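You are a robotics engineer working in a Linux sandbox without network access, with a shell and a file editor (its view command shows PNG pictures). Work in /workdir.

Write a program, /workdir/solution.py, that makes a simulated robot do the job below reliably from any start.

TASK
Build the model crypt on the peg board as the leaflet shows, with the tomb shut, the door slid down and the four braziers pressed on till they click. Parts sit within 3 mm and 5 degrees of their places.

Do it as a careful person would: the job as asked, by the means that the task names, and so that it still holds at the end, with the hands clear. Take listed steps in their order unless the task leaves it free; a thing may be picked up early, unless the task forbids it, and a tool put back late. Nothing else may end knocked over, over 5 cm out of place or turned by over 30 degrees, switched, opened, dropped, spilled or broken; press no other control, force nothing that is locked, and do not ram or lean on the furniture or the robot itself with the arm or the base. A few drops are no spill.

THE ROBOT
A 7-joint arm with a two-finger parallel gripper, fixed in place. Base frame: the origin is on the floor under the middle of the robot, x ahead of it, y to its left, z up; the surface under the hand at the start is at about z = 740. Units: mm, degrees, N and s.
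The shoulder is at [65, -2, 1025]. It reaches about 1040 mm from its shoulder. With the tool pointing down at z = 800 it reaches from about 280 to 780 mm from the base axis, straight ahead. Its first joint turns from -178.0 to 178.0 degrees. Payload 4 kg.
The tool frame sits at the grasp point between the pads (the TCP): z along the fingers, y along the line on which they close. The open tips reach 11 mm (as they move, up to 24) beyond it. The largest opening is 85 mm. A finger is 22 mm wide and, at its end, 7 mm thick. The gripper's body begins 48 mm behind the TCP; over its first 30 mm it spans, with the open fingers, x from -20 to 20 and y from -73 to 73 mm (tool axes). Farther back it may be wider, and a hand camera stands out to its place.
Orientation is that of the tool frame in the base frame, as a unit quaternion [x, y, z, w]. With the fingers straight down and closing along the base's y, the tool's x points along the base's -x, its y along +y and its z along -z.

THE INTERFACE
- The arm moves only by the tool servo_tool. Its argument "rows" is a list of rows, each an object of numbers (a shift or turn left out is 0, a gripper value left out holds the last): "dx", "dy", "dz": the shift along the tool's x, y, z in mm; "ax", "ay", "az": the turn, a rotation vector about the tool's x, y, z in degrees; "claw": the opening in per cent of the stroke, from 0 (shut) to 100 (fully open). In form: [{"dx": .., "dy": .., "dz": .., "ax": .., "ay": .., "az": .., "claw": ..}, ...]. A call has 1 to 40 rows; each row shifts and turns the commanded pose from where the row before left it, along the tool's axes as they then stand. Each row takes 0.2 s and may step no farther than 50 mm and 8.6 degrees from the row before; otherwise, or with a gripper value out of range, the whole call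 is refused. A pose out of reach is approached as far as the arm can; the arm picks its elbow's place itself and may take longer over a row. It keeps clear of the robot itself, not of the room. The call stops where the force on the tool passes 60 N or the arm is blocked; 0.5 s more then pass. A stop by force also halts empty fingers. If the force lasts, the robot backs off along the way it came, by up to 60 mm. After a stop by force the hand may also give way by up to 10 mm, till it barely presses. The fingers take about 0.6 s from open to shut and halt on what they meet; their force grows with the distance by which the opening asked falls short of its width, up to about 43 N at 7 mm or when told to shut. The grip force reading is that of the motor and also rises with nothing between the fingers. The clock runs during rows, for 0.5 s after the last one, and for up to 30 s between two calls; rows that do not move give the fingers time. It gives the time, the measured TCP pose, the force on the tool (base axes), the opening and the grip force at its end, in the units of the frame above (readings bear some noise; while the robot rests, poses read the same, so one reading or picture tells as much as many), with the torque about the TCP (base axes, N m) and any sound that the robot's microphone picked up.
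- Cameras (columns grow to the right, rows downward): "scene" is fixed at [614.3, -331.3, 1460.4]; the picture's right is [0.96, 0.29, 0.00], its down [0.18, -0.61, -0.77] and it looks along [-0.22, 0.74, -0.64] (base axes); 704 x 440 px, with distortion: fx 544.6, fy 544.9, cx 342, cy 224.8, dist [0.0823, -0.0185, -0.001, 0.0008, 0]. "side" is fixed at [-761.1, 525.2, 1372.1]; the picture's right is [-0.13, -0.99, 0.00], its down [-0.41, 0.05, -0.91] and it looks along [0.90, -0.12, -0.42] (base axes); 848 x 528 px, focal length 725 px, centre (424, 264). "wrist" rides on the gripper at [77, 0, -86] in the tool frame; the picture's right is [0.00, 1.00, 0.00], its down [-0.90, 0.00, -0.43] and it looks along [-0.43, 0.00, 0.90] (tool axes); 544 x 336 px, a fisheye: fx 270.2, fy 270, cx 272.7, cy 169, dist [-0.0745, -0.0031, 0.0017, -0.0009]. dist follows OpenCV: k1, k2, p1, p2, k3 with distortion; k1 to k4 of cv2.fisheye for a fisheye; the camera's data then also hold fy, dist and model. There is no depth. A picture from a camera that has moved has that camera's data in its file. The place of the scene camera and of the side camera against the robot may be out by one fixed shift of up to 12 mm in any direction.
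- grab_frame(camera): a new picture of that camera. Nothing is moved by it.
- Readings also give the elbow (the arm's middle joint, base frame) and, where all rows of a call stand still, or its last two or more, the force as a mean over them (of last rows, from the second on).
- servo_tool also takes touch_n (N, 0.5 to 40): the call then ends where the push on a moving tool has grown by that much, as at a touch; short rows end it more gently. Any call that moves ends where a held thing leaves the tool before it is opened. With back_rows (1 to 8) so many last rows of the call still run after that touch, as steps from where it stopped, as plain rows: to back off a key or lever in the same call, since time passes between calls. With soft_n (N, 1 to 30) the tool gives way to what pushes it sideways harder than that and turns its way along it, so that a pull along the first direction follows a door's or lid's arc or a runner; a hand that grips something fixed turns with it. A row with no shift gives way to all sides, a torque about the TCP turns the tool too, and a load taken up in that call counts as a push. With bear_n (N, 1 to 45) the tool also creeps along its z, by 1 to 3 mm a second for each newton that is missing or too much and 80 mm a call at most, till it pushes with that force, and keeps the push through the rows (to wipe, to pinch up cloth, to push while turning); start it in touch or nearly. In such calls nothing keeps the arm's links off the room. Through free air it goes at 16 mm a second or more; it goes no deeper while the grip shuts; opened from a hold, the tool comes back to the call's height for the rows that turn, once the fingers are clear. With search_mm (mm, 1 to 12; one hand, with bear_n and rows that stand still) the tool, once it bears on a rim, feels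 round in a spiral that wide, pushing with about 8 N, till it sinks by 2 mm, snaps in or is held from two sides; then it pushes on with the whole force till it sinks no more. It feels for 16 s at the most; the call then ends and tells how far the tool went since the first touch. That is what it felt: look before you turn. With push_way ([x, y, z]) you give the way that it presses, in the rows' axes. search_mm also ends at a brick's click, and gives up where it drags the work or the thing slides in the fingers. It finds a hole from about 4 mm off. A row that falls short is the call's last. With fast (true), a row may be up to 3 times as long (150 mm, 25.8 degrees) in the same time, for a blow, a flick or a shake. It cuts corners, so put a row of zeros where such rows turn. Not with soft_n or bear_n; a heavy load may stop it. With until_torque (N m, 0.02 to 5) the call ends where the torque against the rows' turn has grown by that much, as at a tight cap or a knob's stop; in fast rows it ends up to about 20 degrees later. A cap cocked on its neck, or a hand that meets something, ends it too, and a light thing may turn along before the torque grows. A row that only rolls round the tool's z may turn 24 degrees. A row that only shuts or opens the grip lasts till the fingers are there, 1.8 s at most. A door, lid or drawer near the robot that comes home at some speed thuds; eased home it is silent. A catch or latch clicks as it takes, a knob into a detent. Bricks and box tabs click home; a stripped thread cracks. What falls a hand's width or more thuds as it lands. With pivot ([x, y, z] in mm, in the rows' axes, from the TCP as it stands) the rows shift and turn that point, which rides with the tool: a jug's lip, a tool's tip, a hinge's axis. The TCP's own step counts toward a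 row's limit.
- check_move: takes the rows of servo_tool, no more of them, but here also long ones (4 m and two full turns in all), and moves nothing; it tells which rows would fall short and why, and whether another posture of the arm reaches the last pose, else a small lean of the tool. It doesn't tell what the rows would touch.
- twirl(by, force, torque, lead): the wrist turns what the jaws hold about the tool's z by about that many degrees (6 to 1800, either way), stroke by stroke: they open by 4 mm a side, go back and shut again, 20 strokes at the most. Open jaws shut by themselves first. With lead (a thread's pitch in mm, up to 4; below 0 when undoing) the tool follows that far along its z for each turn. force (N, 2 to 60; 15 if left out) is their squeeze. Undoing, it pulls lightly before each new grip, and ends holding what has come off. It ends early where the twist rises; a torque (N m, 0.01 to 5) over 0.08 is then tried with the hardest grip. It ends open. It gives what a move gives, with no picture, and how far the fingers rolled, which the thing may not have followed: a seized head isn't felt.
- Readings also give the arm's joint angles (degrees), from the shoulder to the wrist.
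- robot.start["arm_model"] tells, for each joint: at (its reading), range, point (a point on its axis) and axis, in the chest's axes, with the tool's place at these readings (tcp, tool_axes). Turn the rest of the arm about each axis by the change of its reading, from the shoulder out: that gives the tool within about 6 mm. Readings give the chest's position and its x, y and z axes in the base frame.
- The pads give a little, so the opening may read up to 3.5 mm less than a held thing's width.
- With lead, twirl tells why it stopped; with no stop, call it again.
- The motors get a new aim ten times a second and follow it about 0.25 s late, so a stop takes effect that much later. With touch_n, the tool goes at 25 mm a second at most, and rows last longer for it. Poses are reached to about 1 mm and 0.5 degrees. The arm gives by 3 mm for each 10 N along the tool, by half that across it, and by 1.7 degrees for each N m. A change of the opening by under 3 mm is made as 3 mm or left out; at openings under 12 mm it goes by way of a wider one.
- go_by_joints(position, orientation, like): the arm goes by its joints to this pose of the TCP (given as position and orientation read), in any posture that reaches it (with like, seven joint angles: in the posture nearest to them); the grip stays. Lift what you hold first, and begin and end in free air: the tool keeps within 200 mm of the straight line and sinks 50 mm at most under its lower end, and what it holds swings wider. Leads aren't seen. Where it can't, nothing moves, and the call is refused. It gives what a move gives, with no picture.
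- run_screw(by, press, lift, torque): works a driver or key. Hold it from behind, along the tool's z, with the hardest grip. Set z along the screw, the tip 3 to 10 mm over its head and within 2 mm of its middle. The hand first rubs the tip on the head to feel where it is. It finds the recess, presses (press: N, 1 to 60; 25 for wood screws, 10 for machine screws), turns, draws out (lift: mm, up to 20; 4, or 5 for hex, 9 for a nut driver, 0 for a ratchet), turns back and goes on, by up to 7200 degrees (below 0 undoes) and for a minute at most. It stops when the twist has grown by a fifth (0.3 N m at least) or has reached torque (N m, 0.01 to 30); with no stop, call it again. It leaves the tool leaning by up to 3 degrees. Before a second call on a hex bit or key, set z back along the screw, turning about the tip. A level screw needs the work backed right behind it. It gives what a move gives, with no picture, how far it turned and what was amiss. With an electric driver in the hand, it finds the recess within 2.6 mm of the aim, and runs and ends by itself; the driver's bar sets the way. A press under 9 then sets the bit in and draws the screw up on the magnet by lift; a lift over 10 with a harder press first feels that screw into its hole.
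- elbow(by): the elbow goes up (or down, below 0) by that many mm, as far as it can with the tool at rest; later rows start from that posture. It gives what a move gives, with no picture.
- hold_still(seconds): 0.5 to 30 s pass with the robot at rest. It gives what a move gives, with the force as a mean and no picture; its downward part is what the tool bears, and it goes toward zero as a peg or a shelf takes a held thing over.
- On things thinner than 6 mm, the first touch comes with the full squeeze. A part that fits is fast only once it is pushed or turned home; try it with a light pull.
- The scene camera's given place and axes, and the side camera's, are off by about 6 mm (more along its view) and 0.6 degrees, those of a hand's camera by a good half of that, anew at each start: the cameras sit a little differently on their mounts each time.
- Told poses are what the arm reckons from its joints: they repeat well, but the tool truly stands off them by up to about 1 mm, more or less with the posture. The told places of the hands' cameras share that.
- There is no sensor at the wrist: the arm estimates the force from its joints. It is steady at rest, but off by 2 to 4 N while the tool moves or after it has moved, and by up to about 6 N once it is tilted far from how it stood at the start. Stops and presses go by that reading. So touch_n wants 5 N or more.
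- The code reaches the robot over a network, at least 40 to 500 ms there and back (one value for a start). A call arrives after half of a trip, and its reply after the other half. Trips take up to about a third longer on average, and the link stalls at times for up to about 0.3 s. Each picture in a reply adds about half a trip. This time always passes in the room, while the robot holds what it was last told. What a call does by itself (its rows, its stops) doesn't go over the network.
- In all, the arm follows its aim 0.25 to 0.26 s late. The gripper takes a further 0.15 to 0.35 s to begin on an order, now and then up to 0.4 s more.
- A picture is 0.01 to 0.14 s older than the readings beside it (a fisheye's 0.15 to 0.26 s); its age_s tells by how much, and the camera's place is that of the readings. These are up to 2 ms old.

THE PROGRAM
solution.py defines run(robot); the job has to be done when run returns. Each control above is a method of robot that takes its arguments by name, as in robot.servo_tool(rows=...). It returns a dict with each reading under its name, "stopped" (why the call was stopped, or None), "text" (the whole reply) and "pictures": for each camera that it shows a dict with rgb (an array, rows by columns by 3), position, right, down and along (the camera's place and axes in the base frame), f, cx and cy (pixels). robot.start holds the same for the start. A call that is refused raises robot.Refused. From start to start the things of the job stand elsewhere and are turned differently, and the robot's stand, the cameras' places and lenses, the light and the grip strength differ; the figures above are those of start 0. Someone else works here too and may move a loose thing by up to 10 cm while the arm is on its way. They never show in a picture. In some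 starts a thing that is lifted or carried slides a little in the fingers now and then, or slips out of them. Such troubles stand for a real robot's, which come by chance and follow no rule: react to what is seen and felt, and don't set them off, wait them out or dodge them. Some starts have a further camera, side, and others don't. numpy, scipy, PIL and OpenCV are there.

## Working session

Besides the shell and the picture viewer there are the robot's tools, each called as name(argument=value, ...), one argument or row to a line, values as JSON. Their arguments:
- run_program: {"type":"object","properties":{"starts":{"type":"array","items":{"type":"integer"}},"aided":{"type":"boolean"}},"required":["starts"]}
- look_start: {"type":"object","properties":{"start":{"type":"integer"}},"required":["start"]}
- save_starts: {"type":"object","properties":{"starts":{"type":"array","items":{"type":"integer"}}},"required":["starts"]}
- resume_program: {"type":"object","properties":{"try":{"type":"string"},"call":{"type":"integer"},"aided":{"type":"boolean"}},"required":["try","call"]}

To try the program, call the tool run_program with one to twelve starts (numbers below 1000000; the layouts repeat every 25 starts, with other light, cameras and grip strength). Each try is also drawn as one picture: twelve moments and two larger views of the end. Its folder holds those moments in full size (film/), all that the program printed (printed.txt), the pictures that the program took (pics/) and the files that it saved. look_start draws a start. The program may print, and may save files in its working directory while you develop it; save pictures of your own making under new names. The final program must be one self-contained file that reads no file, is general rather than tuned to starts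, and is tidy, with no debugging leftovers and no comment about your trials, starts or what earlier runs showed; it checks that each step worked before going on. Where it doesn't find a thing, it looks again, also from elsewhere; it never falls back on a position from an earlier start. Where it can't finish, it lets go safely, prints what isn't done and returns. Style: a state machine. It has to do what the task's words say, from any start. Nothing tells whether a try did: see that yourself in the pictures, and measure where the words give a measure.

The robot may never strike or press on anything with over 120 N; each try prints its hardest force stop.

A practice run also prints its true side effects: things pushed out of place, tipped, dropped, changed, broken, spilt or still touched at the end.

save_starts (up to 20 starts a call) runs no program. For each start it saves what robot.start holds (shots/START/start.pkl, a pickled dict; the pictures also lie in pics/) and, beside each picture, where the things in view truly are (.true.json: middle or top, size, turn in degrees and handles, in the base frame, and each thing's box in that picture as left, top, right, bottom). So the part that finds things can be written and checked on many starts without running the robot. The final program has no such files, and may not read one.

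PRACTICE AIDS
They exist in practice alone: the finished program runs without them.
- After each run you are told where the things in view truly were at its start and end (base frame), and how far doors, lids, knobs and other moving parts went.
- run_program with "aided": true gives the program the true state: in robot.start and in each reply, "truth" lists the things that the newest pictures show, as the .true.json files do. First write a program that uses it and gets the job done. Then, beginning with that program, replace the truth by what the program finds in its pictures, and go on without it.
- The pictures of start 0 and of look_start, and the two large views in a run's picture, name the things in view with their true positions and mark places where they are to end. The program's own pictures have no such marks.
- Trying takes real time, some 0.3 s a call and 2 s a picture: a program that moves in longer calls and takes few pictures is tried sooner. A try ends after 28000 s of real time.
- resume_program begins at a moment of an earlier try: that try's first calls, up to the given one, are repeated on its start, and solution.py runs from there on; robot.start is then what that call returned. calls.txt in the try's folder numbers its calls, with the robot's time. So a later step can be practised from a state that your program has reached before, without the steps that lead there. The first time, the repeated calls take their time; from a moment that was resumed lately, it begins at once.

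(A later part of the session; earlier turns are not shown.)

run_program(
  starts=[1,3,4,6,7,8,9,10],
  aided=true,
)

```text
start 1: the program ran to its end; ended at 1386 s after 641 calls; force stops 0; side effects: none; picture: runs/014_start1/film.png
truly, at the start (base frame, mm): peg board middle [608.0, 287.0, 752.0], turned -33.0 degrees; pegged floor tile middle [920.0, 173.0, 749.0], turned -132.0 degrees; crypt wall tile middle [375.0, 234.0, 771.0], turned -166.0 degrees; crypt wall tile middle [395.0, 430.0, 771.0], turned 113.0 degrees; crypt wall tile middle [666.0, 41.0, 771.0], turned 144.0 degrees; grooved doorway tile middle [477.0, 131.0, 766.0], turned 24.0 degrees; crypt corner tile middle [554.0, 606.0, 777.0], turned 120.0 degrees; crypt corner tile middle [812.0, 186.0, 777.0], turned 93.0 degrees; crypt corner tile middle [729.0, -3.0, 777.0], turned 39.0 degrees; crypt corner tile middle [539.0, 469.0, 777.0], turned 134.0 degrees; model tomb middle [441.0, 573.0, 749.0], turned 137.0 degrees; tomb lid middle [554.0, 52.0, 746.0], turned -110.0 degrees; model plank door middle [431.0, 336.0, 769.0], turned -77.0 degrees; model brazier middle [578.0, 105.0, 749.0], turned 100.0 degrees; model brazier middle [325.0, 348.0, 749.0], turned 163.0 degrees; model brazier middle [734.0, 131.0, 749.0], turned -57.0 degrees
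truly, at the end (base frame, mm): peg board middle [608.0, 287.0, 752.0], turned -33.0 degrees; pegged floor tile middle [612.0, 292.0, 763.0], turned -33.0 degrees; crypt wall tile middle [655.0, 263.0, 785.0], turned -123.0 degrees; crypt wall tile middle [640.0, 335.0, 785.0], turned -33.0 degrees; crypt wall tile middle [568.0, 320.0, 785.0], turned 57.0 degrees; grooved doorway tile middle [583.0, 248.0, 780.0], turned 146.0 degrees; crypt corner tile middle [684.0, 307.0, 791.0], turned -123.0 degrees; crypt corner tile middle [597.0, 364.0, 791.0], turned -33.0 degrees; crypt corner tile middle [540.0, 277.0, 791.0], turned 56.0 degrees; crypt corner tile middle [627.0, 220.0, 791.0], turned 145.0 degrees; model tomb middle [611.0, 292.0, 776.0], turned -33.0 degrees; tomb lid middle [611.0, 292.0, 788.0], turned 147.0 degrees; model plank door middle [572.0, 231.0, 792.0], turned 147.0 degrees; model brazier middle [516.0, 272.0, 836.0], turned 112.0 degrees; model brazier middle [707.0, 312.0, 836.0], turned -104.0 degrees; model brazier middle [592.0, 387.0, 836.0], turned -88.0 degrees
The crypt is built.
t 1386.2 surveys 8 tries 29

start 3: the program ran to its end; ended at 1341 s after 622 calls; force stops 0; side effects: crypt fire on the floor; picture: runs/014_start3/film.png
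truly, at the start (base frame, mm): peg board middle [622.0, 394.0, 752.0], turned -41.0 degrees; pegged floor tile middle [810.0, 364.0, 749.0], turned 107.0 degrees; crypt wall tile middle [497.0, 499.0, 771.0], turned 28.0 degrees; crypt wall tile middle [433.0, 613.0, 771.0], turned 88.0 degrees; crypt wall tile middle [932.0, 355.0, 771.0], turned 172.0 degrees; grooved doorway tile middle [715.0, 142.0, 766.0], turned 41.0 degrees; crypt corner tile middle [316.0, 432.0, 777.0], turned 58.0 degrees; crypt corner tile middle [729.0, 255.0, 777.0], turned 104.0 degrees; crypt corner tile middle [576.0, 221.0, 777.0], turned 46.0 degrees; crypt corner tile middle [467.0, 745.0, 777.0], turned 166.0 degrees; model tomb middle [461.0, 314.0, 749.0], turned 64.0 degrees; tomb lid middle [668.0, 217.0, 746.0], turned -156.0 degrees; model plank door middle [404.0, 491.0, 769.0], turned -50.0 degrees; model brazier middle [471.0, 223.0, 749.0], turned -27.0 degrees; model brazier middle [426.0, 266.0, 749.0], turned 10.0 degrees; model brazier middle [686.0, 69.0, 749.0], turned -123.0 degrees
truly, at the end (base frame, mm): peg board middle [622.0, 394.0, 752.0], turned -41.0 degrees; pegged floor tile middle [626.0, 399.0, 763.0], turned -41.0 degrees; crypt wall tile middle [660.0, 438.0, 785.0], turned -41.0 degrees; crypt wall tile middle [587.0, 433.0, 785.0], turned 49.0 degrees; crypt wall tile middle [665.0, 365.0, 785.0], turned -132.0 degrees; grooved doorway tile middle [592.0, 360.0, 780.0], turned 139.0 degrees; crypt corner tile middle [621.0, 472.0, 791.0], turned -41.0 degrees; crypt corner tile middle [553.0, 394.0, 791.0], turned 51.0 degrees; crypt corner tile middle [631.0, 326.0, 791.0], turned 138.0 degrees; crypt corner tile middle [699.0, 403.0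, 791.0], turned -132.0 degrees; model tomb middle [626.0, 399.0, 776.0], turned 139.0 degrees; tomb lid middle [626.0, 399.0, 788.0], turned 139.0 degrees; model plank door middle [579.0, 345.0, 792.0], turned -41.0 degrees; model brazier middle [529.0, 392.0, 836.0], turned 161.0 degrees; model brazier middle [632.0, 302.0, 836.0], turned -61.0 degrees; model brazier middle [620.0, 496.0, 836.0], turned -62.0 degrees
Not in place: 1 x brazier
t 1340.7 surveys 12 tries 23

start 4: the program ran to its end; ended at 820 s after 403 calls; force stops 0; side effects: none; picture: runs/014_start4/film.png
truly, at the start (base frame, mm): peg board middle [474.0, 219.0, 752.0], turned -144.0 degrees; pegged floor tile middle [792.0, 140.0, 749.0], turned -117.0 degrees; crypt wall tile middle [517.0, 451.0, 771.0], turned -50.0 degrees; crypt wall tile middle [295.0, 449.0, 771.0], turned 174.0 degrees; crypt wall tile middle [688.0, 115.0, 771.0], turned -151.0 degrees; grooved doorway tile middle [511.0, 9.0, 766.0], turned 139.0 degrees; crypt corner tile middle [334.0, 581.0, 777.0], turned -1.0 degrees; crypt corner tile middle [713.0, 239.0, 777.0], turned -32.0 degrees; crypt corner tile middle [608.0, -72.0, 777.0], turned -74.0 degrees; crypt corner tile middle [393.0, 473.0, 777.0], turned -77.0 degrees; model tomb middle [253.0, 343.0, 749.0], turned -131.0 degrees; tomb lid middle [556.0, 75.0, 746.0], turned 163.0 degrees; model plank door middle [365.0, 367.0, 769.0], turned -34.0 degrees; model brazier middle [554.0, 356.0, 749.0], turned 50.0 degrees; model brazier middle [681.0, 25.0, 749.0], turned -9.0 degrees; model brazier middle [386.0, 88.0, 749.0], turned 59.0 degrees
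truly, at the end (base frame, mm): peg board middle [474.0, 219.0, 752.0], turned -144.0 degrees; pegged floor tile middle [477.0, 214.0, 763.0], turned -144.0 degrees; crypt wall tile middle [507.0, 172.0, 785.0], turned -144.0 degrees; crypt wall tile middle [435.0, 184.0, 785.0], turned 126.0 degrees; crypt wall tile middle [519.0, 245.0, 785.0], turned -54.0 degrees; grooved doorway tile middle [447.0, 256.0, 780.0], turned 36.0 degrees; crypt corner tile middle [489.0, 286.0, 791.0], turned -54.0 degrees; crypt corner tile middle [466.0, 142.0, 791.0], turned 126.0 degrees; crypt corner tile middle [405.0, 226.0, 791.0], turned 36.0 degrees; crypt corner tile middle [550.0, 203.0, 791.0], turned -142.0 degrees; model tomb middle [477.0, 214.0, 776.0], turned 36.0 degrees; tomb lid middle [477.0, 214.0, 788.0], turned -144.0 degrees; model plank door middle [435.0, 272.0, 792.0], turned 36.0 degrees; model brazier middle [462.0, 118.0, 836.0], turned -105.0 degrees; model brazier middle [574.0, 200.0, 836.0], turned -112.0 degrees; model brazier middle [381.0, 230.0, 836.0], turned 72.0 degrees
The crypt is built.
t 820.0 surveys 1 tries 20

start 6: the program ran to its end; ended at 1049 s after 422 calls; force stops 0; side effects: none; picture: runs/014_start6/film.png
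truly, at the start (base frame, mm): peg board middle [488.0, 394.0, 752.0], turned -47.0 degrees; pegged floor tile middle [527.0, 88.0, 749.0], turned 139.0 degrees; crypt wall tile middle [388.0, 698.0, 771.0], turned 66.0 degrees; crypt wall tile middle [407.0, 526.0, 771.0], turned -140.0 degrees; crypt wall tile middle [746.0, 211.0, 771.0], turned 17.0 degrees; grooved doorway tile middle [676.0, 150.0, 766.0], turned 121.0 degrees; crypt corner tile middle [456.0, 593.0, 777.0], turned -78.0 degrees; crypt corner tile middle [702.0, 316.0, 777.0], turned 117.0 degrees; crypt corner tile middle [609.0, 223.0, 777.0], turned 92.0 degrees; crypt corner tile middle [454.0, 171.0, 777.0], turned 19.0 degrees; model tomb middle [258.0, 544.0, 749.0], turned -134.0 degrees; tomb lid middle [831.0, 252.0, 746.0], turned -39.0 degrees; model plank door middle [298.0, 465.0, 769.0], turned -41.0 degrees; model brazier middle [364.0, 270.0, 749.0], turned -122.0 degrees; model brazier middle [225.0, 449.0, 749.0], turned 89.0 degrees; model brazier middle [271.0, 398.0, 749.0], turned -58.0 degrees
truly, at the end (base frame, mm): peg board middle [488.0, 394.0, 752.0], turned -47.0 degrees; pegged floor tile middle [492.0, 398.0, 763.0], turned -47.0 degrees; crypt wall tile middle [527.0, 360.0, 785.0], turned -137.0 degrees; crypt wall tile middle [530.0, 434.0, 785.0], turned -47.0 degrees; crypt wall tile middle [457.0, 436.0, 785.0], turned 42.0 degrees; grooved doorway tile middle [454.0, 363.0, 780.0], turned 134.0 degrees; crypt corner tile middle [565.0, 395.0, 791.0], turned -136.0 degrees; crypt corner tile middle [490.0, 324.0, 791.0], turned 133.0 degrees; crypt corner tile middle [419.0, 400.0, 791.0], turned 44.0 degrees; crypt corner tile middle [495.0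, 471.0, 791.0], turned -48.0 degrees; model tomb middle [493.0, 398.0, 776.0], turned -47.0 degrees; tomb lid middle [493.0, 398.0, 788.0], turned -47.0 degrees; model plank door middle [440.0, 349.0, 792.0], turned 134.0 degrees; model brazier middle [589.0, 394.0, 836.0], turned -48.0 degrees; model brazier middle [489.0, 301.0, 836.0], turned -109.0 degrees; model brazier middle [395.0, 401.0, 836.0], turned 126.0 degrees
The crypt is built.
t 1049.2 surveys 1 tries 21

start 7: the program ran to its end; ended at 924 s after 406 calls; force stops 0; side effects: none; picture: runs/014_start7/film.png
truly, at the start (base frame, mm): peg board middle [448.0, 392.0, 752.0], turned -45.0 degrees; pegged floor tile middle [483.0, 126.0, 749.0], turned -103.0 degrees; crypt wall tile middle [400.0, 569.0, 771.0], turned -172.0 degrees; crypt wall tile middle [207.0, 499.0, 771.0], turned 53.0 degrees; crypt wall tile middle [773.0, 304.0, 771.0], turned 29.0 degrees; grooved doorway tile middle [594.0, 150.0, 766.0], turned 115.0 degrees; crypt corner tile middle [328.0, 632.0, 777.0], turned -11.0 degrees; crypt corner tile middle [648.0, 286.0, 777.0], turned 94.0 degrees; crypt corner tile middle [387.0, 243.0, 777.0], turned 33.0 degrees; crypt corner tile middle [161.0, 401.0, 777.0], turned -158.0 degrees; model tomb middle [508.0, 525.0, 749.0], turned 167.0 degrees; tomb lid middle [503.0, 243.0, 746.0], turned -61.0 degrees; model plank door middle [326.0, 479.0, 769.0], turned -69.0 degrees; model brazier middle [301.0, 564.0, 749.0], turned -46.0 degrees; model brazier middle [339.0, 180.0, 749.0], turned 142.0 degrees; model brazier middle [253.0, 447.0, 749.0], turned -127.0 degrees
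truly, at the end (base frame, mm): peg board middle [448.0, 391.0, 752.0], turned -45.0 degrees; pegged floor tile middle [452.0, 396.0, 763.0], turned -45.0 degrees; crypt wall tile middle [489.0, 433.0, 785.0], turned -45.0 degrees; crypt wall tile middle [416.0, 432.0, 785.0], turned 45.0 degrees; crypt wall tile middle [489.0, 359.0, 785.0], turned -135.0 degrees; grooved doorway tile middle [416.0, 359.0, 780.0], turned 135.0 degrees; crypt corner tile middle [452.0, 469.0, 791.0], turned -46.0 degrees; crypt corner tile middle [525.0, 396.0, 791.0], turned -133.0 degrees; crypt corner tile middle [452.0, 322.0, 791.0], turned 135.0 degrees; crypt corner tile middle [378.0, 396.0, 791.0], turned 45.0 degrees; model tomb middle [452.0, 395.0, 776.0], turned -45.0 degrees; tomb lid middle [452.0, 395.0, 788.0], turned -45.0 degrees; model plank door middle [403.0, 345.0, 792.0], turned -45.0 degrees; model brazier middle [354.0, 395.0, 836.0], turned 176.0 degrees; model brazier middle [549.0, 397.0, 836.0], turned -84.0 degrees; model brazier middle [453.0, 493.0, 836.0], turned -43.0 degrees
The crypt is built.
t 923.5 surveys 2 tries 19

start 8: the program ran to its end; ended at 1058 s after 381 calls; force stops 0; side effects: none; picture: runs/014_start8/film.png
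truly, at the start (base frame, mm): peg board middle [401.0, 347.0, 752.0], turned -135.0 degrees; pegged floor tile middle [561.0, 94.0, 749.0], turned -151.0 degrees; crypt wall tile middle [305.0, 530.0, 771.0], turned -86.0 degrees; crypt wall tile middle [419.0, 578.0, 771.0], turned 172.0 degrees; crypt wall tile middle [770.0, 307.0, 771.0], turned -162.0 degrees; grooved doorway tile middle [578.0, 294.0, 766.0], turned 18.0 degrees; crypt corner tile middle [434.0, 788.0, 777.0], turned 92.0 degrees; crypt corner tile middle [532.0, 183.0, 777.0], turned 76.0 degrees; crypt corner tile middle [661.0, 185.0, 777.0], turned -142.0 degrees; crypt corner tile middle [246.0, 688.0, 777.0], turned 63.0 degrees; model tomb middle [165.0, 473.0, 749.0], turned -58.0 degrees; tomb lid middle [510.0, 453.0, 746.0], turned -95.0 degrees; model plank door middle [243.0, 490.0, 769.0], turned -43.0 degrees; model brazier middle [181.0, 532.0, 749.0], turned -73.0 degrees; model brazier middle [376.0, 144.0, 749.0], turned 36.0 degrees; model brazier middle [283.0, 261.0, 749.0], turned -83.0 degrees
truly, at the end (base frame, mm): peg board middle [401.0, 346.0, 752.0], turned -135.0 degrees; pegged floor tile middle [405.0, 342.0, 763.0], turned -135.0 degrees; crypt wall tile middle [442.0, 306.0, 785.0], turned -134.0 degrees; crypt wall tile middle [442.0, 379.0, 785.0], turned -44.0 degrees; crypt wall tile middle [369.0, 305.0, 785.0], turned 135.0 degrees; grooved doorway tile middle [368.0, 379.0, 780.0], turned 45.0 degrees; crypt corner tile middle [434.0, 788.0, 777.0], turned 92.0 degrees; crypt corner tile middle [332.0, 342.0, 791.0], turned 45.0 degrees; crypt corner tile middle [405.0, 415.0, 791.0], turned -44.0 degrees; crypt corner tile middle [478.0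, 343.0, 791.0], turned -135.0 degrees; model tomb middle [406.0, 342.0, 776.0], turned 46.0 degrees; tomb lid middle [406.0, 342.0, 788.0], turned -134.0 degrees; model plank door middle [243.0, 490.0, 769.0], turned -43.0 degrees; model brazier middle [181.0, 532.0, 749.0], turned -73.0 degrees; model brazier middle [376.0, 144.0, 749.0], turned 36.0 degrees; model brazier middle [283.0, 261.0, 749.0], turned -83.0 degrees
Not in place: 1 x corner, 1 x door, 4 x brazier
t 1058.0 surveys 9 tries 18

start 9: the program ran to its end; ended at 253 s after 102 calls; force stops 0; side effects: crypt lid is still touched; picture: runs/014_start9/film.png
truly, at the start (base frame, mm): peg board middle [523.0, 385.0, 752.0], turned -53.0 degrees; pegged floor tile middle [601.0, 146.0, 749.0], turned 10.0 degrees; crypt wall tile middle [394.0, 663.0, 771.0], turned -141.0 degrees; crypt wall tile middle [432.0, 254.0, 771.0], turned 30.0 degrees; crypt wall tile middle [720.0, 175.0, 771.0], turned 128.0 degrees; grooved doorway tile middle [668.0, 87.0, 766.0], turned -145.0 degrees; crypt corner tile middle [414.0, 517.0, 777.0], turned -96.0 degrees; crypt corner tile middle [772.0, 275.0, 777.0], turned 21.0 degrees; crypt corner tile middle [648.0, 282.0, 777.0], turned 103.0 degrees; crypt corner tile middle [261.0, 563.0, 777.0], turned -148.0 degrees; model tomb middle [238.0, 379.0, 749.0], turned 77.0 degrees; tomb lid middle [588.0, 24.0, 746.0], turned -67.0 degrees; model plank door middle [336.0, 308.0, 769.0], turned -47.0 degrees; model brazier middle [463.0, 100.0, 749.0], turned -170.0 degrees; model brazier middle [254.0, 277.0, 749.0], turned 124.0 degrees; model brazier middle [592.0, 240.0, 749.0], turned 180.0 degrees
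truly, at the end (base frame, mm): peg board middle [523.0, 385.0, 752.0], turned -53.0 degrees; pegged floor tile middle [601.0, 146.0, 749.0], turned 10.0 degrees; crypt wall tile middle [394.0, 663.0, 771.0], turned -141.0 degrees; crypt wall tile middle [432.0, 254.0, 771.0], turned 30.0 degrees; crypt wall tile middle [720.0, 175.0, 771.0], turned 128.0 degrees; grooved doorway tile middle [528.0, 388.0, 780.0], turned -53.0 degrees; crypt corner tile middle [414.0, 517.0, 777.0], turned -96.0 degrees; crypt corner tile middle [772.0, 275.0, 777.0], turned 21.0 degrees; crypt corner tile middle [648.0, 282.0, 777.0], turned 103.0 degrees; crypt corner tile middle [261.0, 563.0, 777.0], turned -148.0 degrees; model tomb middle [530.0, 389.0, 776.0], turned -53.0 degrees; tomb lid middle [352.0, 243.0, 1028.0], turned -51.0 degrees; model plank door middle [336.0, 308.0, 769.0], turned -47.0 degrees; model brazier middle [463.0, 100.0, 749.0], turned -170.0 degrees; model brazier middle [254.0, 277.0, 749.0], turned 124.0 degrees; model brazier middle [592.0, 240.0, 749.0], turned 180.0 degrees
Not in place: 1 x lid, 3 x wall, 1 x doorway, 4 x corner, 1 x door, 4 x brazier
t 252.9 surveys 2 tries 4

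start 10: the program ran to its end; ended at 234 s after 108 calls; force stops 0; side effects: crypt wall is still touched; picture: runs/014_start10/film.png
truly, at the start (base frame, mm): peg board middle [443.0, 335.0, 752.0], turned -53.0 degrees; pegged floor tile middle [774.0, 210.0, 749.0], turned -26.0 degrees; crypt wall tile middle [386.0, 553.0, 771.0], turned 56.0 degrees; crypt wall tile middle [216.0, 368.0, 771.0], turned -83.0 degrees; crypt wall tile middle [799.0, 301.0, 771.0], turned -116.0 degrees; grooved doorway tile middle [490.0, 96.0, 766.0], turned -80.0 degrees; crypt corner tile middle [418.0, 686.0, 777.0], turned -66.0 degrees; crypt corner tile middle [685.0, 325.0, 777.0], turned -15.0 degrees; crypt corner tile middle [573.0, 155.0, 777.0], turned 120.0 degrees; crypt corner tile middle [293.0, 519.0, 777.0], turned 47.0 degrees; model tomb middle [288.0, 665.0, 749.0], turned -129.0 degrees; tomb lid middle [647.0, 187.0, 746.0], turned 71.0 degrees; model plank door middle [279.0, 421.0, 769.0], turned -67.0 degrees; model brazier middle [591.0, 280.0, 749.0], turned -67.0 degrees; model brazier middle [166.0, 461.0, 749.0], turned -167.0 degrees; model brazier middle [561.0, -14.0, 749.0], turned -112.0 degrees
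truly, at the end (base frame, mm): peg board middle [443.0, 335.0, 752.0], turned -53.0 degrees; pegged floor tile middle [448.0, 338.0, 763.0], turned -53.0 degrees; crypt wall tile middle [364.0, 234.0, 1007.0], turned 40.0 degrees; crypt wall tile middle [216.0, 368.0, 771.0], turned -83.0 degrees; crypt wall tile middle [799.0, 301.0, 771.0], turned -116.0 degrees; grooved doorway tile middle [490.0, 96.0, 766.0], turned -80.0 degrees; crypt corner tile middle [418.0, 686.0, 777.0], turned -66.0 degrees; crypt corner tile middle [685.0, 325.0, 777.0], turned -15.0 degrees; crypt corner tile middle [573.0, 155.0, 777.0], turned 120.0 degrees; crypt corner tile middle [293.0, 519.0, 777.0], turned 47.0 degrees; model tomb middle [448.0, 337.0, 776.0], turned -53.0 degrees; tomb lid middle [448.0, 337.0, 788.0], turned 127.0 degrees; model plank door middle [279.0, 421.0, 769.0], turned -67.0 degrees; model brazier middle [591.0, 280.0, 749.0], turned -67.0 degrees; model brazier middle [166.0, 461.0, 749.0], turned -167.0 degrees; model brazier middle [561.0, -14.0, 749.0], turned -112.0 degrees
Not in place: 3 x wall, 1 x doorway, 4 x corner, 1 x door, 4 x brazier
t 233.9 surveys 1 tries 5
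```

```bash
cd /workdir; cat > brief.py <<'EOF'
import sys,re
# print only what is unusual in the logs
for run in sys.argv[1:]:
    print('==',run); last=None
    for l in open(f'/workdir/runs/{run}/log.txt'):
        l=l.rstrip()
        if ' choose -> APPROACH' in l: last=re.sub(r' t\d+ choose -> APPROACH \(.*?\) j3 -?\d+','',l); continue
        odd=('RAISED' in l or 'SURVEY' in l or 'survey ->' in l or 'find_board' in l or '~ follow' in l or 'none' in l or 'disturbed' in l or 'insert -> CARRY' in l or 'recover' in l or 'approach -> CHOOSE' in l or '!' in l
             or (l.startswith('      ') and not l.strip().startswith('~') and not re.search(r'r \d+: (touch|sank)',l) and 'snap' not in l))
        if odd:
            if last: print('  ['+last+']'); last=None
            print(re.sub(r' j3 -?\d+','',l.strip())[:210])
EOF
python brief.py 014_start{1,3,4,6,7,8,9,10}
```

```text
== 014_start1
31 t52 find_board -> CHOOSE (33.6s) board [611.66 291.13 754.01] -32.95 loose 16 missing set()
  [47 0 floor STAGE cost 9.5 w 50.8 tilt 45 at [920. 172. 748.]]
54   F [-1.  1.  4.] w 26.8 r 8: the held thing left the tool
54 grip RAISED Blocked ['grip:1428', 'rise_from:1324', 'travel:1226']
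55 recover RAISED Dropped ['recover:1485', 'follow:1218', 'take:1201']
56 t133 recover -> SURVEY (0.0s)
74 t162 survey -> CHOOSE (26.3s) board [611.66 291.13 754.01] -32.95 loose 15 missing {'wall'}
  [92 0 floor direct cost 4.8 w 50.8 tilt 0 at [602. -20. 748.]]
99  [ 162.5 -268.1   71.5    0.4    0.2  -56.5] F [-1.  0.  2.] w 37.6 r 6: the held thing left the tool
99 grip RAISED Blocked ['grip:1428', 'rise_from:1324', 'travel:1226']
100 recover RAISED Dropped ['recover:1485', 'follow:1218', 'take:1201']
101 t244 recover -> SURVEY (0.0s)
119 t271 survey -> CHOOSE (24.7s) board [611.66 291.13 754.01] -32.95 loose 16 missing set()
  [119 0 floor direct cost 4.8 w 50.8 tilt 0 at [601. -20. 748.]]
125 grip RAISED Blocked ['grip:1416', 'settle:1235']
126 t312 recover -> SURVEY (0.0s)
144 t339 survey -> CHOOSE (18.7s) board [611.66 291.13 754.01] -32.95 loose 16 missing set()
  [166 1 tomb direct cost 0.9 w 24 tilt 0 at [441. 573. 749.]]
174  [ 149.8 -100.2   86.1    0.1   -0.    -5.1] F [1. 1. 3.] w 0.0 r 5: the held thing left the tool thud
174 carry RAISED Dropped ['carry:1435', 'go_to:1319', 'travel:1225', 'follow:1218', 'take:1201']
175 t413 recover -> SURVEY (0.0s)
193 t436 survey -> CHOOSE (21.1s) board [611.66 291.13 754.01] -32.95 loose 15 missing set()
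  [329 8 corner direct cost 1.1 w 11 tilt 0 at [716.  -2. 772.]]
337  [ -26.2 -138.2   96.    -0.2    0.1   -7.5] F [ 2. -1.  1.] w 0.0 r 6: the held thing left the tool thud
337 carry RAISED Dropped ['carry:1435', 'go_to:1319', 'travel:1225', 'follow:1218', 'take:1201']
338 t729 recover -> SURVEY (0.0s)
356 t754 survey -> CHOOSE (16.2s) board [611.66 291.13 754.01] -32.95 loose 8 missing set()
  [356 8 corner direct cost 1.1 w 11 tilt 0 at [666. 128. 772.]]
~ follow 0.63 -> 0.84 [-1.1  0.1  1.  -0.   2.7  0. ]
  [454 12 brazier direct cost 7.2 w 18 tilt 52 at [578. 103. 749.]]
~ follow 0.21 -> 0.48 [-14.   -0.   11.9   0.    8.    0. ]
  [473 13 brazier direct cost 7.7 w 18 tilt 30 at [326. 347. 749.]]
481  [13.6 31.2 88.1 13.2  3.5 -5.4] F [ 0. -1.  3.] w 0.0 r 19: the held thing left the tool thud
481 carry RAISED Dropped ['carry:1435', 'go_to:1319', 'travel:1225', 'follow:1218', 'take:1201']
482 t1045 recover -> SURVEY (0.0s)
500 t1070 survey -> CHOOSE (13.1s) board [611.66 291.13 754.01] -32.95 loose 3 missing set()
  [537 14 brazier STAGE cost 1.5 w 18 tilt 0 at [246. 333. 749.]]
546   F [1. 1. 2.] w 0.0 r 5: the held thing left the tool thud
546 carry RAISED Dropped ['carry:1435', 'go_to:1319', 'travel:1225', 'follow:1218', 'take:1201']
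547 t1181 recover -> SURVEY (0.0s)
565 t1205 survey -> CHOOSE (11.9s) board [611.66 291.13 754.01] -32.95 loose 2 missing set()
== 014_start3
31 t57 find_board -> CHOOSE (35.4s) board [625.64 399.04 754.21] -41.26 loose 16 missing set()
  [210 8 corner direct cost 1.1 w 11 tilt 0 at [562. 221. 773.]]
216  [-114.9 -131.1   85.5    0.1    0.    -2.5] F [ 0. -2. -0.] w 0.0 r 7: the held thing left the tool
216 grip RAISED Dropped ['grip:1428', 'rise_from:1324', 'travel:1225', 'follow:1218', 'take:1201']
217   F [ 1. -0. -0.] w 0.0  thud, thud
217 t466 recover -> SURVEY (0.0s)
235 t494 survey -> CHOOSE (20.3s) board [625.64 399.04 754.21] -41.26 loose 7 missing {'brazier'}
  [274 9 corner direct cost 8.6 w 11 tilt 52 at [398. 350. 756.]]
~ follow -0.02 -> 0.39 [12.6  0.2 -4.1  0.   0.3  0. ]
  [419 14 brazier direct cost 7.5 w 18 tilt 45 at [426. 322. 749.]]
421 t924 approach -> CHOOSE (0.2s)
  [421 14 brazier direct cost 7.7 w 18 tilt 45 at [422. 325. 749.]]
441 t968 choose -> SURVEY (0.0s)
459 t997 survey -> CHOOSE (10.5s) board [625.64 399.04 754.21] -41.26 loose 0 missing {'brazier'}
459 t997 choose -> SURVEY (0.0s)
477 t1032 survey -> CHOOSE (11.2s) board [625.64 399.04 754.21] -41.26 loose 0 missing {'brazier'}
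477 t1032 choose -> SURVEY (0.0s)
495 t1068 survey -> CHOOSE (12.5s) board [625.64 399.04 754.21] -41.26 loose 0 missing {'brazier'}
495 t1068 choose -> SURVEY (0.0s)
513 t1104 survey -> CHOOSE (12.9s) board [625.64 399.04 754.21] -41.26 loose 0 missing {'brazier'}
513 t1104 choose -> SURVEY (0.0s)
531 t1142 survey -> CHOOSE (11.1s) board [625.64 399.04 754.21] -41.26 loose 0 missing {'brazier'}
531 t1142 choose -> SURVEY (0.0s)
549 t1178 survey -> CHOOSE (11.3s) board [625.64 399.04 754.21] -41.26 loose 0 missing {'brazier'}
549 t1178 choose -> SURVEY (0.0s)
567 t1215 survey -> CHOOSE (9.8s) board [625.64 399.04 754.21] -41.26 loose 0 missing {'brazier'}
567 t1215 choose -> SURVEY (0.0s)
585 t1251 survey -> CHOOSE (11.7s) board [625.64 399.04 754.21] -41.26 loose 0 missing {'brazier'}
585 t1251 choose -> SURVEY (0.0s)
603 t1288 survey -> CHOOSE (13.8s) board [625.64 399.04 754.21] -41.26 loose 0 missing {'brazier'}
603 t1288 choose -> SURVEY (0.0s)
621 t1326 survey -> CHOOSE (13.0s) board [625.64 399.04 754.21] -41.26 loose 0 missing {'brazier'}
621 t1326 choose -> SURVEY (0.0s)
621 t1326 survey -> FINISH (0.0s) board [625.64 399.04 754.21] -41.26 loose 0 missing {'brazier'}
== 014_start4
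29 t48 find_board -> CHOOSE (31.0s) board [476.68 214.08 753.98] -144.15 loose 16 missing set()
  [84 3 wall direct cost 0.0 w 11 tilt 0 at [521. 456. 756.]]
~ follow -0.07 -> 0.81 [-0.6  0.3  7.6  0.   0.6  0. ]
  [295 13 brazier direct cost 7.6 w 18 tilt 45 at [604.  90. 749.]]
312 t631 insert -> CARRY (0.1s)
  [343 14 brazier direct cost 7.3 w 18 tilt 52 at [570. -30. 749.]]
~ follow 0.04 -> 0.29 [ 4.6  0.3  0.   0.  -9.   0. ]
== 014_start6
31 t63 find_board -> CHOOSE (31.5s) board [492.87 398.17 754.02] -47.28 loose 16 missing set()
  [292 12 brazier direct cost 8.7 w 18 tilt 30 at [270. 400. 749.]]
~ follow -0.00 -> 0.48 [-8.6  0.5 15.4  0.  -1.8 -0. ]
  [329 13 brazier direct cost 9.0 w 18 tilt 30 at [504. 182. 749.]]
~ follow 0.11 -> 0.44 [-2.  1.  5.  0.  4.  0.]
  [365 14 brazier direct cost 9.9 w 18 tilt 30 at [190. 450. 749.]]
~ follow 0.50 -> 0.71 [-5.2 -0.2  6.8  0.   2.   0. ]
  [401 15 brazier direct cost 7.8 w 18 tilt 38 at [504. 182. 749.]]
~ follow 0.20 -> 0.41 [-3.2  0.6  7.6  0.  -0.2  0. ]
== 014_start7
31 t54 find_board -> CHOOSE (35.3s) board [453.31 394.7  754.03] -45.10 loose 15 missing {'brazier'}
  [50 1 tomb direct cost 1.6 w 24 tilt 0 at [510. 525. 749.]]
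~ follow 0.52 -> 0.74 [ 0.4 -0.1  1.1 -0.   1.   0. ]
  [68 2 lid direct cost 2.4 w 26 tilt 0 at [503. 242. 747.]]
~ follow 0.70 -> 0.95 [ 0.  -0.2  2.4 -0.   2.8 -0. ]
  [124 5 wall STAGE cost 0.9 w 11 tilt 15 at [770. 308. 756.]]
~ follow 0.17 -> 0.86 [-2.2 -0.2  6.7 -0.   2.2 -0. ]
  [199 8 corner direct cost 1.1 w 11 tilt 0 at [174. 395. 772.]]
~ follow 0.30 -> 0.60 [-1.7  0.2  3.1 -0.   3.2  0. ]
  [242 10 corner direct cost 1.3 w 11 tilt 0 at [641. 275. 772.]]
~ follow 0.20 -> 0.59 [ 2.7  0.3 -0.4  0.  -3.9  0. ]
  [304 13 brazier direct cost 7.8 w 18 tilt 30 at [254. 448. 749.]]
~ follow 0.29 -> 0.56 [-4.9 -0.1  9.7 -0.   1.7  0. ]
  [340 14 brazier direct cost 7.0 w 18 tilt 45 at [524. 120. 749.]]
355 t802 insert -> CARRY (0.1s)
367 t837 choose -> SURVEY (0.0s)
385 t864 survey -> CHOOSE (12.3s) board [453.31 394.7  754.03] -45.10 loose 1 missing set()
== 014_start8
29 t60 find_board -> CHOOSE (32.6s) board [404.7  343.27 753.98] -134.52 loose 16 missing set()
  [220 10 corner STAGE cost 9.3 w 11 tilt 30 at [425. 779. 772.]]
~ disturbed True
222 t561 approach -> SURVEY (0.3s)
240 t595 survey -> CHOOSE (14.2s) board [404.7  343.27 753.98] -134.52 loose 6 missing set()
  [240 10 corner STAGE cost 8.9 w 11 tilt 30 at [425. 779. 772.]]
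~ disturbed True
242 t624 approach -> SURVEY (0.2s)
260 t658 survey -> CHOOSE (14.3s) board [404.7  343.27 753.98] -134.52 loose 6 missing set()
  [260 10 corner STAGE cost 8.7 w 11 tilt 30 at [425. 779. 772.]]
~ disturbed True
262 t686 approach -> SURVEY (0.2s)
280 t720 survey -> CHOOSE (12.2s) board [404.7  343.27 753.98] -134.52 loose 6 missing set()
  [280 10 corner STAGE cost 9.0 w 11 tilt 30 at [425. 779. 772.]]
~ disturbed True
282 t746 approach -> SURVEY (0.2s)
300 t779 survey -> CHOOSE (13.7s) board [404.7  343.27 753.98] -134.52 loose 6 missing set()
  [300 10 corner STAGE cost 8.9 w 11 tilt 30 at [425. 780. 772.]]
~ disturbed True
302 t809 approach -> SURVEY (0.3s)
320 t843 survey -> CHOOSE (15.5s) board [404.7  343.27 753.98] -134.52 loose 6 missing set()
  [320 10 corner STAGE cost 8.9 w 11 tilt 30 at [425. 779. 772.]]
~ disturbed True
322 t877 approach -> SURVEY (0.3s)
340 t911 survey -> CHOOSE (14.8s) board [404.7  343.27 753.98] -134.52 loose 6 missing set()
  [340 10 corner STAGE cost 8.8 w 11 tilt 30 at [425. 779. 772.]]
~ disturbed True
342 t944 approach -> SURVEY (0.3s)
360 t978 survey -> CHOOSE (15.4s) board [404.7  343.27 753.98] -134.52 loose 6 missing set()
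  [360 10 corner STAGE cost 8.8 w 11 tilt 30 at [424. 780. 772.]]
~ disturbed True
362 t1008 approach -> SURVEY (0.2s)
380 t1042 survey -> CHOOSE (13.3s) board [404.7  343.27 753.98] -134.52 loose 6 missing set()
== 014_start9
31 t55 find_board -> CHOOSE (35.2s) board [528.56 388.45 754.11] -52.62 loose 16 missing {'doorway'}
  [31 0 floor direct cost 4.8 w 50.8 tilt 0 at [669.  87. 749.]]
~ disturbed True
33 t90 approach -> SURVEY (0.2s)
51 t120 survey -> CHOOSE (23.0s) board [528.56 388.45 754.11] -52.62 loose 16 missing {'doorway'}
  [89 2 lid direct cost 3.6 w 26 tilt 8 at [589.  24. 747.]]
100 insert RAISED Blocked ['insert:1451', 'come_down:1329', 'travel:1226']
101 t250 recover -> FINISH (0.0s)
== 014_start10
31 t50 find_board -> CHOOSE (31.4s) board [448.33 337.9  754.06] -53.41 loose 16 missing set()
  [31 0 floor direct cost 5.9 w 50.8 tilt 8 at [774. 210. 748.]]
~ follow 0.60 -> 0.92 [-1.3  0.1  2.7  0.   2.8 -0. ]
  [83 3 wall direct cost 0.0 w 11 tilt 0 at [381. 556. 756.]]
~ follow 0.15 -> 0.68 [-0.1  0.1  6.8  0.  -0.3 -0. ]
100 t217 insert -> CARRY (0.1s)
~ follow 0.15 -> 0.68 [-0.3  0.   7.  -0.  -0.2 -0. ]
106 insert RAISED Blocked ['insert:1452', 'settle:1235']
107 t230 recover -> FINISH (0.0s)
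```

```bash
cd /workdir && wc -l src/*.py && cat src/70_job.py
```

```text
  164 src/00_head.py
  102 src/10_models.py
  101 src/15_hand.py
  175 src/20_view.py
   52 src/30_board.py
   48 src/35_track.py
  234 src/40_survey.py
   56 src/45_world.py
  220 src/50_plan.py
  110 src/60_arm.py
  240 src/70_job.py
 1502 total
# ---------------------------------------------------------------- the job

TABLE = 740.0
# The camera's stations for a survey: its distance from the shoulder, its outward lean, and its bearings.
SURVEY_RINGS = ((400, 0, (82, 56, 30, 4)), (650, 8, (-2, 19, 40, 61, 82)))
SURVEY_HEIGHT = 415.0
CALIBRATION_TURNS = ((0, 30), (70, 10), (120, 0), (0, 0), (-70, 10), (-120, 0))    # the hand's roll and lean
MOST_SURVEYS, MOST_TRIES = 12, 8

# How a part goes in: the height from which it must go straight down, how far it keeps from its
# neighbours above that, the height below which it is home, and the push that takes it there.
Fitting = namedtuple('Fitting', 'entry aside home force')
FITTINGS = {'floor': Fitting(9, 0, 2.5, 12), 'wall': Fitting(9, 3, 2.5, 12), 'corner': Fitting(9, 3.5, 2.5, 12),
            'doorway': Fitting(16, 0, 2.5, 15), 'tomb': Fitting(8, 0, 2.2, 10), 'lid': Fitting(7, 0, 1.8, 10),
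            'door': Fitting(44, 0, 2.5, 12), 'brazier': Fitting(11, 0, 3.5, 20)}

State = enum.Enum('State', 'FIND_BOARD SURVEY CHOOSE APPROACH GRIP CARRY INSERT SET_DOWN RELEASE RECOVER '
                           'INSPECT FINISH DONE')


def looking(eye, lean):
    """The tool pose that puts the camera at eye, looking down and outward."""
    return pose(*eye, yaw=bearing(eye), pitch=-lean) @ pose(roll=180) @ inverse(CAMERA)


class Builder:
    """The state machine. Each state is a method that does one step and returns the next state."""

    def __init__(self, robot):
        self.arm, self.world = Arm(robot), World(TABLE)
        self.planner = Planner(self.world)
        self.random = np.random.default_rng(0)
        self.surveys, self.tries = 0, Counter()
        self.slot = self.move = self.seat = None    # the slot in work, the move for it, its pose on the board
        self.hold = self.appearance = None          # the tool in the frame of the held part, and that part's looks

    def run(self):
        state = State.FIND_BOARD
        while state is not State.DONE:
            try:
                state = getattr(self, state.name.lower())()
            except (Blocked, Dropped):
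                state = State.RECOVER

    # ------------------------------------------------------------ helpers

    def held_pose(self):
        return self.arm.tool @ inverse(self.hold)

    def go_to(self, goal):
        """Takes the hand, and what it holds, to a pose above the things on the table."""
        if self.arm.load:
            load = Boxes.around(SOLIDS[self.move.part.kind]).at(inverse(self.hold))
            boxes, opening = Boxes.join([hand_boxes(self.arm.load), load]), None
        else:
            boxes, opening = hand_boxes(FULLY_OPEN), FULLY_OPEN
        self.arm.travel(self.planner.route(self.arm.tool, goal, boxes), opening=opening)
        if max(distance(self.arm.tool, goal)) > 8:
            raise Blocked()

    def rise_from(self, tool):
        self.arm.travel([raised(tool, height) for height in (4, 12, 25, 45, 70, RISE)])

    def come_down(self, tool, height, opening=None):
        """Lowers the hand with care to some height above a tool pose."""
        stations = [raised(tool, over) for over in (70, 45, 25) if over > height] + [raised(tool, height)]
        self.arm.travel(stations, step=5, opening=opening, touch_n=GUARD)

    def tour(self):
        """Pictures of the whole table, each time from somewhat other places."""
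        views = []
        for radius, lean, bearings in SURVEY_RINGS:
            outward, sideways = self.random.uniform(-1, 1, 2) * (40, 10) * bool(self.surveys)
            for direction in bearings:
                eye = around_shoulder(radius + outward, direction + sideways, self.world.table + SURVEY_HEIGHT)
                goal = leaned(looking(eye, lean))
                if not views and not self.surveys:
                    self.arm.take_posture(goal)
                self.go_to(goal)
                views.append(self.arm.look())
        self.surveys += 1
        return views

    # ------------------------------------------------------------ states

    def find_board(self):
        """Finds the peg board, calibrates the camera on its pegs, and makes a first survey."""
        if self.surveys >= MOST_SURVEYS:
            return State.FINISH
        views = self.tour()
        survey = Survey(views, self.world.table)
        rough = survey.board()
        if rough is None:
            return State.FIND_BOARD
        facing = bearing(rough[:3, 3])
        self.world.leaflets = survey.leaflets(facing)
        for roll, lean in CALIBRATION_TURNS:
            for back in range(0, 200, 15):
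                goal = leaned(pose(*rough[:3, 3], yaw=facing, pitch=-lean) @ pose(-back / 2, yaw=roll, roll=180)
                              @ pose(35, 0, -145 - back))
                if np.isfinite(strain(goal)) and hand_boxes(FULLY_OPEN).at(goal).gap(self.world.obstacles(), 20) > 15:
                    self.go_to(goal)
                    views.append(self.arm.look())
                    break
        found = calibrate(views, rough)
        if found is None:
            return State.FIND_BOARD
        self.arm.correction, self.world.board = found
        self.world.table = self.world.board[2, 3] - BOARD_HEIGHT
        self.world.take_in(Survey(views, self.world.table))
        return State.CHOOSE

    def survey(self):
        """Looks at the whole table anew."""
        if self.surveys >= MOST_SURVEYS:
            return State.FINISH
        survey = Survey(self.tour(), self.world.table)
        self.world.take_in(survey)
        return State.CHOOSE

    def choose(self):
        """Plans the next move for the first slot that is still empty."""
        self.slot = next((slot for slot in SLOTS if slot not in self.world.built), None)
        if self.slot is None:
            return State.INSPECT
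        if self.tries[self.slot] >= MOST_TRIES:
            return State.FINISH
        self.move, direct = self.planner.next_move(self.slot)
        if self.move is None:
            return State.SURVEY
        self.tries[self.slot] += 1
        self.seat = inverse(self.world.board) @ self.move.target if direct else None
        return State.APPROACH

    def approach(self):
        """Goes over the part and makes sure of where it lies now."""
        part = self.move.part
        self.go_to(raised(part.pose @ self.move.grasp.entry, RISE))
        view = self.arm.look()
        seen = best_part([view], [part])
        if seen is None:
            return State.SURVEY
        shift, turn = distance(part.pose, seen.pose)
        part.pose = seen.pose
        if self.world.disturbed(view, part.place):
            return State.SURVEY
        return State.GRIP if shift < 5 and turn < 10 else State.CHOOSE

    def grip(self):
        """Pinches the part, and notes how it sits in the fingers."""
        part, grasp = self.move.part, self.move.grasp
        tool = part.pose @ grasp.entry
        self.come_down(tool, 0, grasp.opening)
        self.arm.settle(tool)
        if not self.arm.grip(grasp.width):
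            self.arm.set_fingers(grasp.opening)
            self.rise_from(tool)
            return State.SURVEY
        self.world.loose.remove(part)
        if part.in_stand:
            self.world.clutter.append(Thing(STAND, part.pose, part.margin))
        view = self.arm.look()
        off = to_vector(inverse(tool) @ view.tool)
        self.hold = grasp.pose @ pose(off[0], 0, off[2], pitch=off[4])
        self.appearance = Appearance(view, SOLIDS[part.kind], view.tool @ inverse(self.hold))
        self.rise_from(tool)
        self.arm.look()
        return State.CARRY

    def carry(self):
        """Takes the part over its place, and checks on the way there both the part and the place."""
        target = self.move.target if self.seat is None else self.world.board @ self.seat
        self.go_to(raised(target @ self.hold, RISE))
        view = self.arm.look()
        hold, match = self.appearance.follow(view, self.hold, self.move.grasp.width)
        if match > 0.7 and match > self.appearance.match(view, view.tool @ inverse(self.hold)) + 0.25:
            self.hold = hold
        return State.SET_DOWN if self.seat is None else State.INSERT

    def insert(self):
        """Lowers the part into its slot by feel."""
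        arm, slot, fitting = self.arm, self.slot, FITTINGS[self.slot.kind]
        seat = self.world.board @ self.seat

        def height():
            return self.held_pose()[2, 3] - seat[2, 3]

        aside = self.world.board @ pose(*np.sign([slot.x, slot.y]) * fitting.aside) @ self.seat
        self.come_down(aside @ self.hold, fitting.entry)
        arm.settle(pose(z=fitting.entry) @ seat @ self.hold)
        arm.clicked = False
        arm.feel_down(fitting.entry + 8, 7)
        if height() > fitting.home:
            arm.feel_round(4, fitting.force)
        if height() < fitting.home and slot.kind == 'brazier' and not arm.clicked:
            arm.feel_down(16, fitting.force)
        arm.look()
        if height() < fitting.home:
            self.world.built[slot] = self.seat
            return State.RELEASE
        self.tries[slot] += 1
        self.rise_from(seat @ self.hold)
        return State.CARRY if self.tries[slot] < MOST_TRIES else State.FINISH

    def set_down(self):
        """Puts the part down on the mat."""
        self.come_down(self.move.target @ self.hold, 8)
        self.arm.feel_down(20, 6)
        self.world.loose.append(Part(self.move.part.kind, self.move.target))
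        return State.RELEASE

    def release(self):
        """Lets go of the part, and checks from above that it has stayed."""
        self.arm.set_fingers(self.move.grasp.width + 2 * PLAY)
        self.arm.look()
        self.rise_from(self.arm.aim)
        self.arm.set_fingers(FULLY_OPEN)
        self.arm.look()
        return State.CHOOSE

    def recover(self):
        """Backs away upward after a move that went wrong."""
        self.arm.follow([raised(self.arm.tool, 60)], step=10)
        return State.FINISH if self.arm.load else State.SURVEY

    def inspect(self):
        """Looks the finished crypt over."""
        return State.FINISH

    def finish(self):
        """Leaves the hand empty and clear of the table, and tells what isn't done."""
        self.go_to(looking(around_shoulder(400, bearing(self.arm.tool[:3, 3]), self.world.table + SURVEY_HEIGHT), 0))
        left = Counter(slot.kind for slot in SLOTS if slot not in self.world.built)
        print('Not in place: ' + ', '.join(f'{count} x {kind}' for kind, count in left.items()) if left
              else 'The crypt is built.')
        return State.DONE


def run(robot):
    Builder(robot).run()
```

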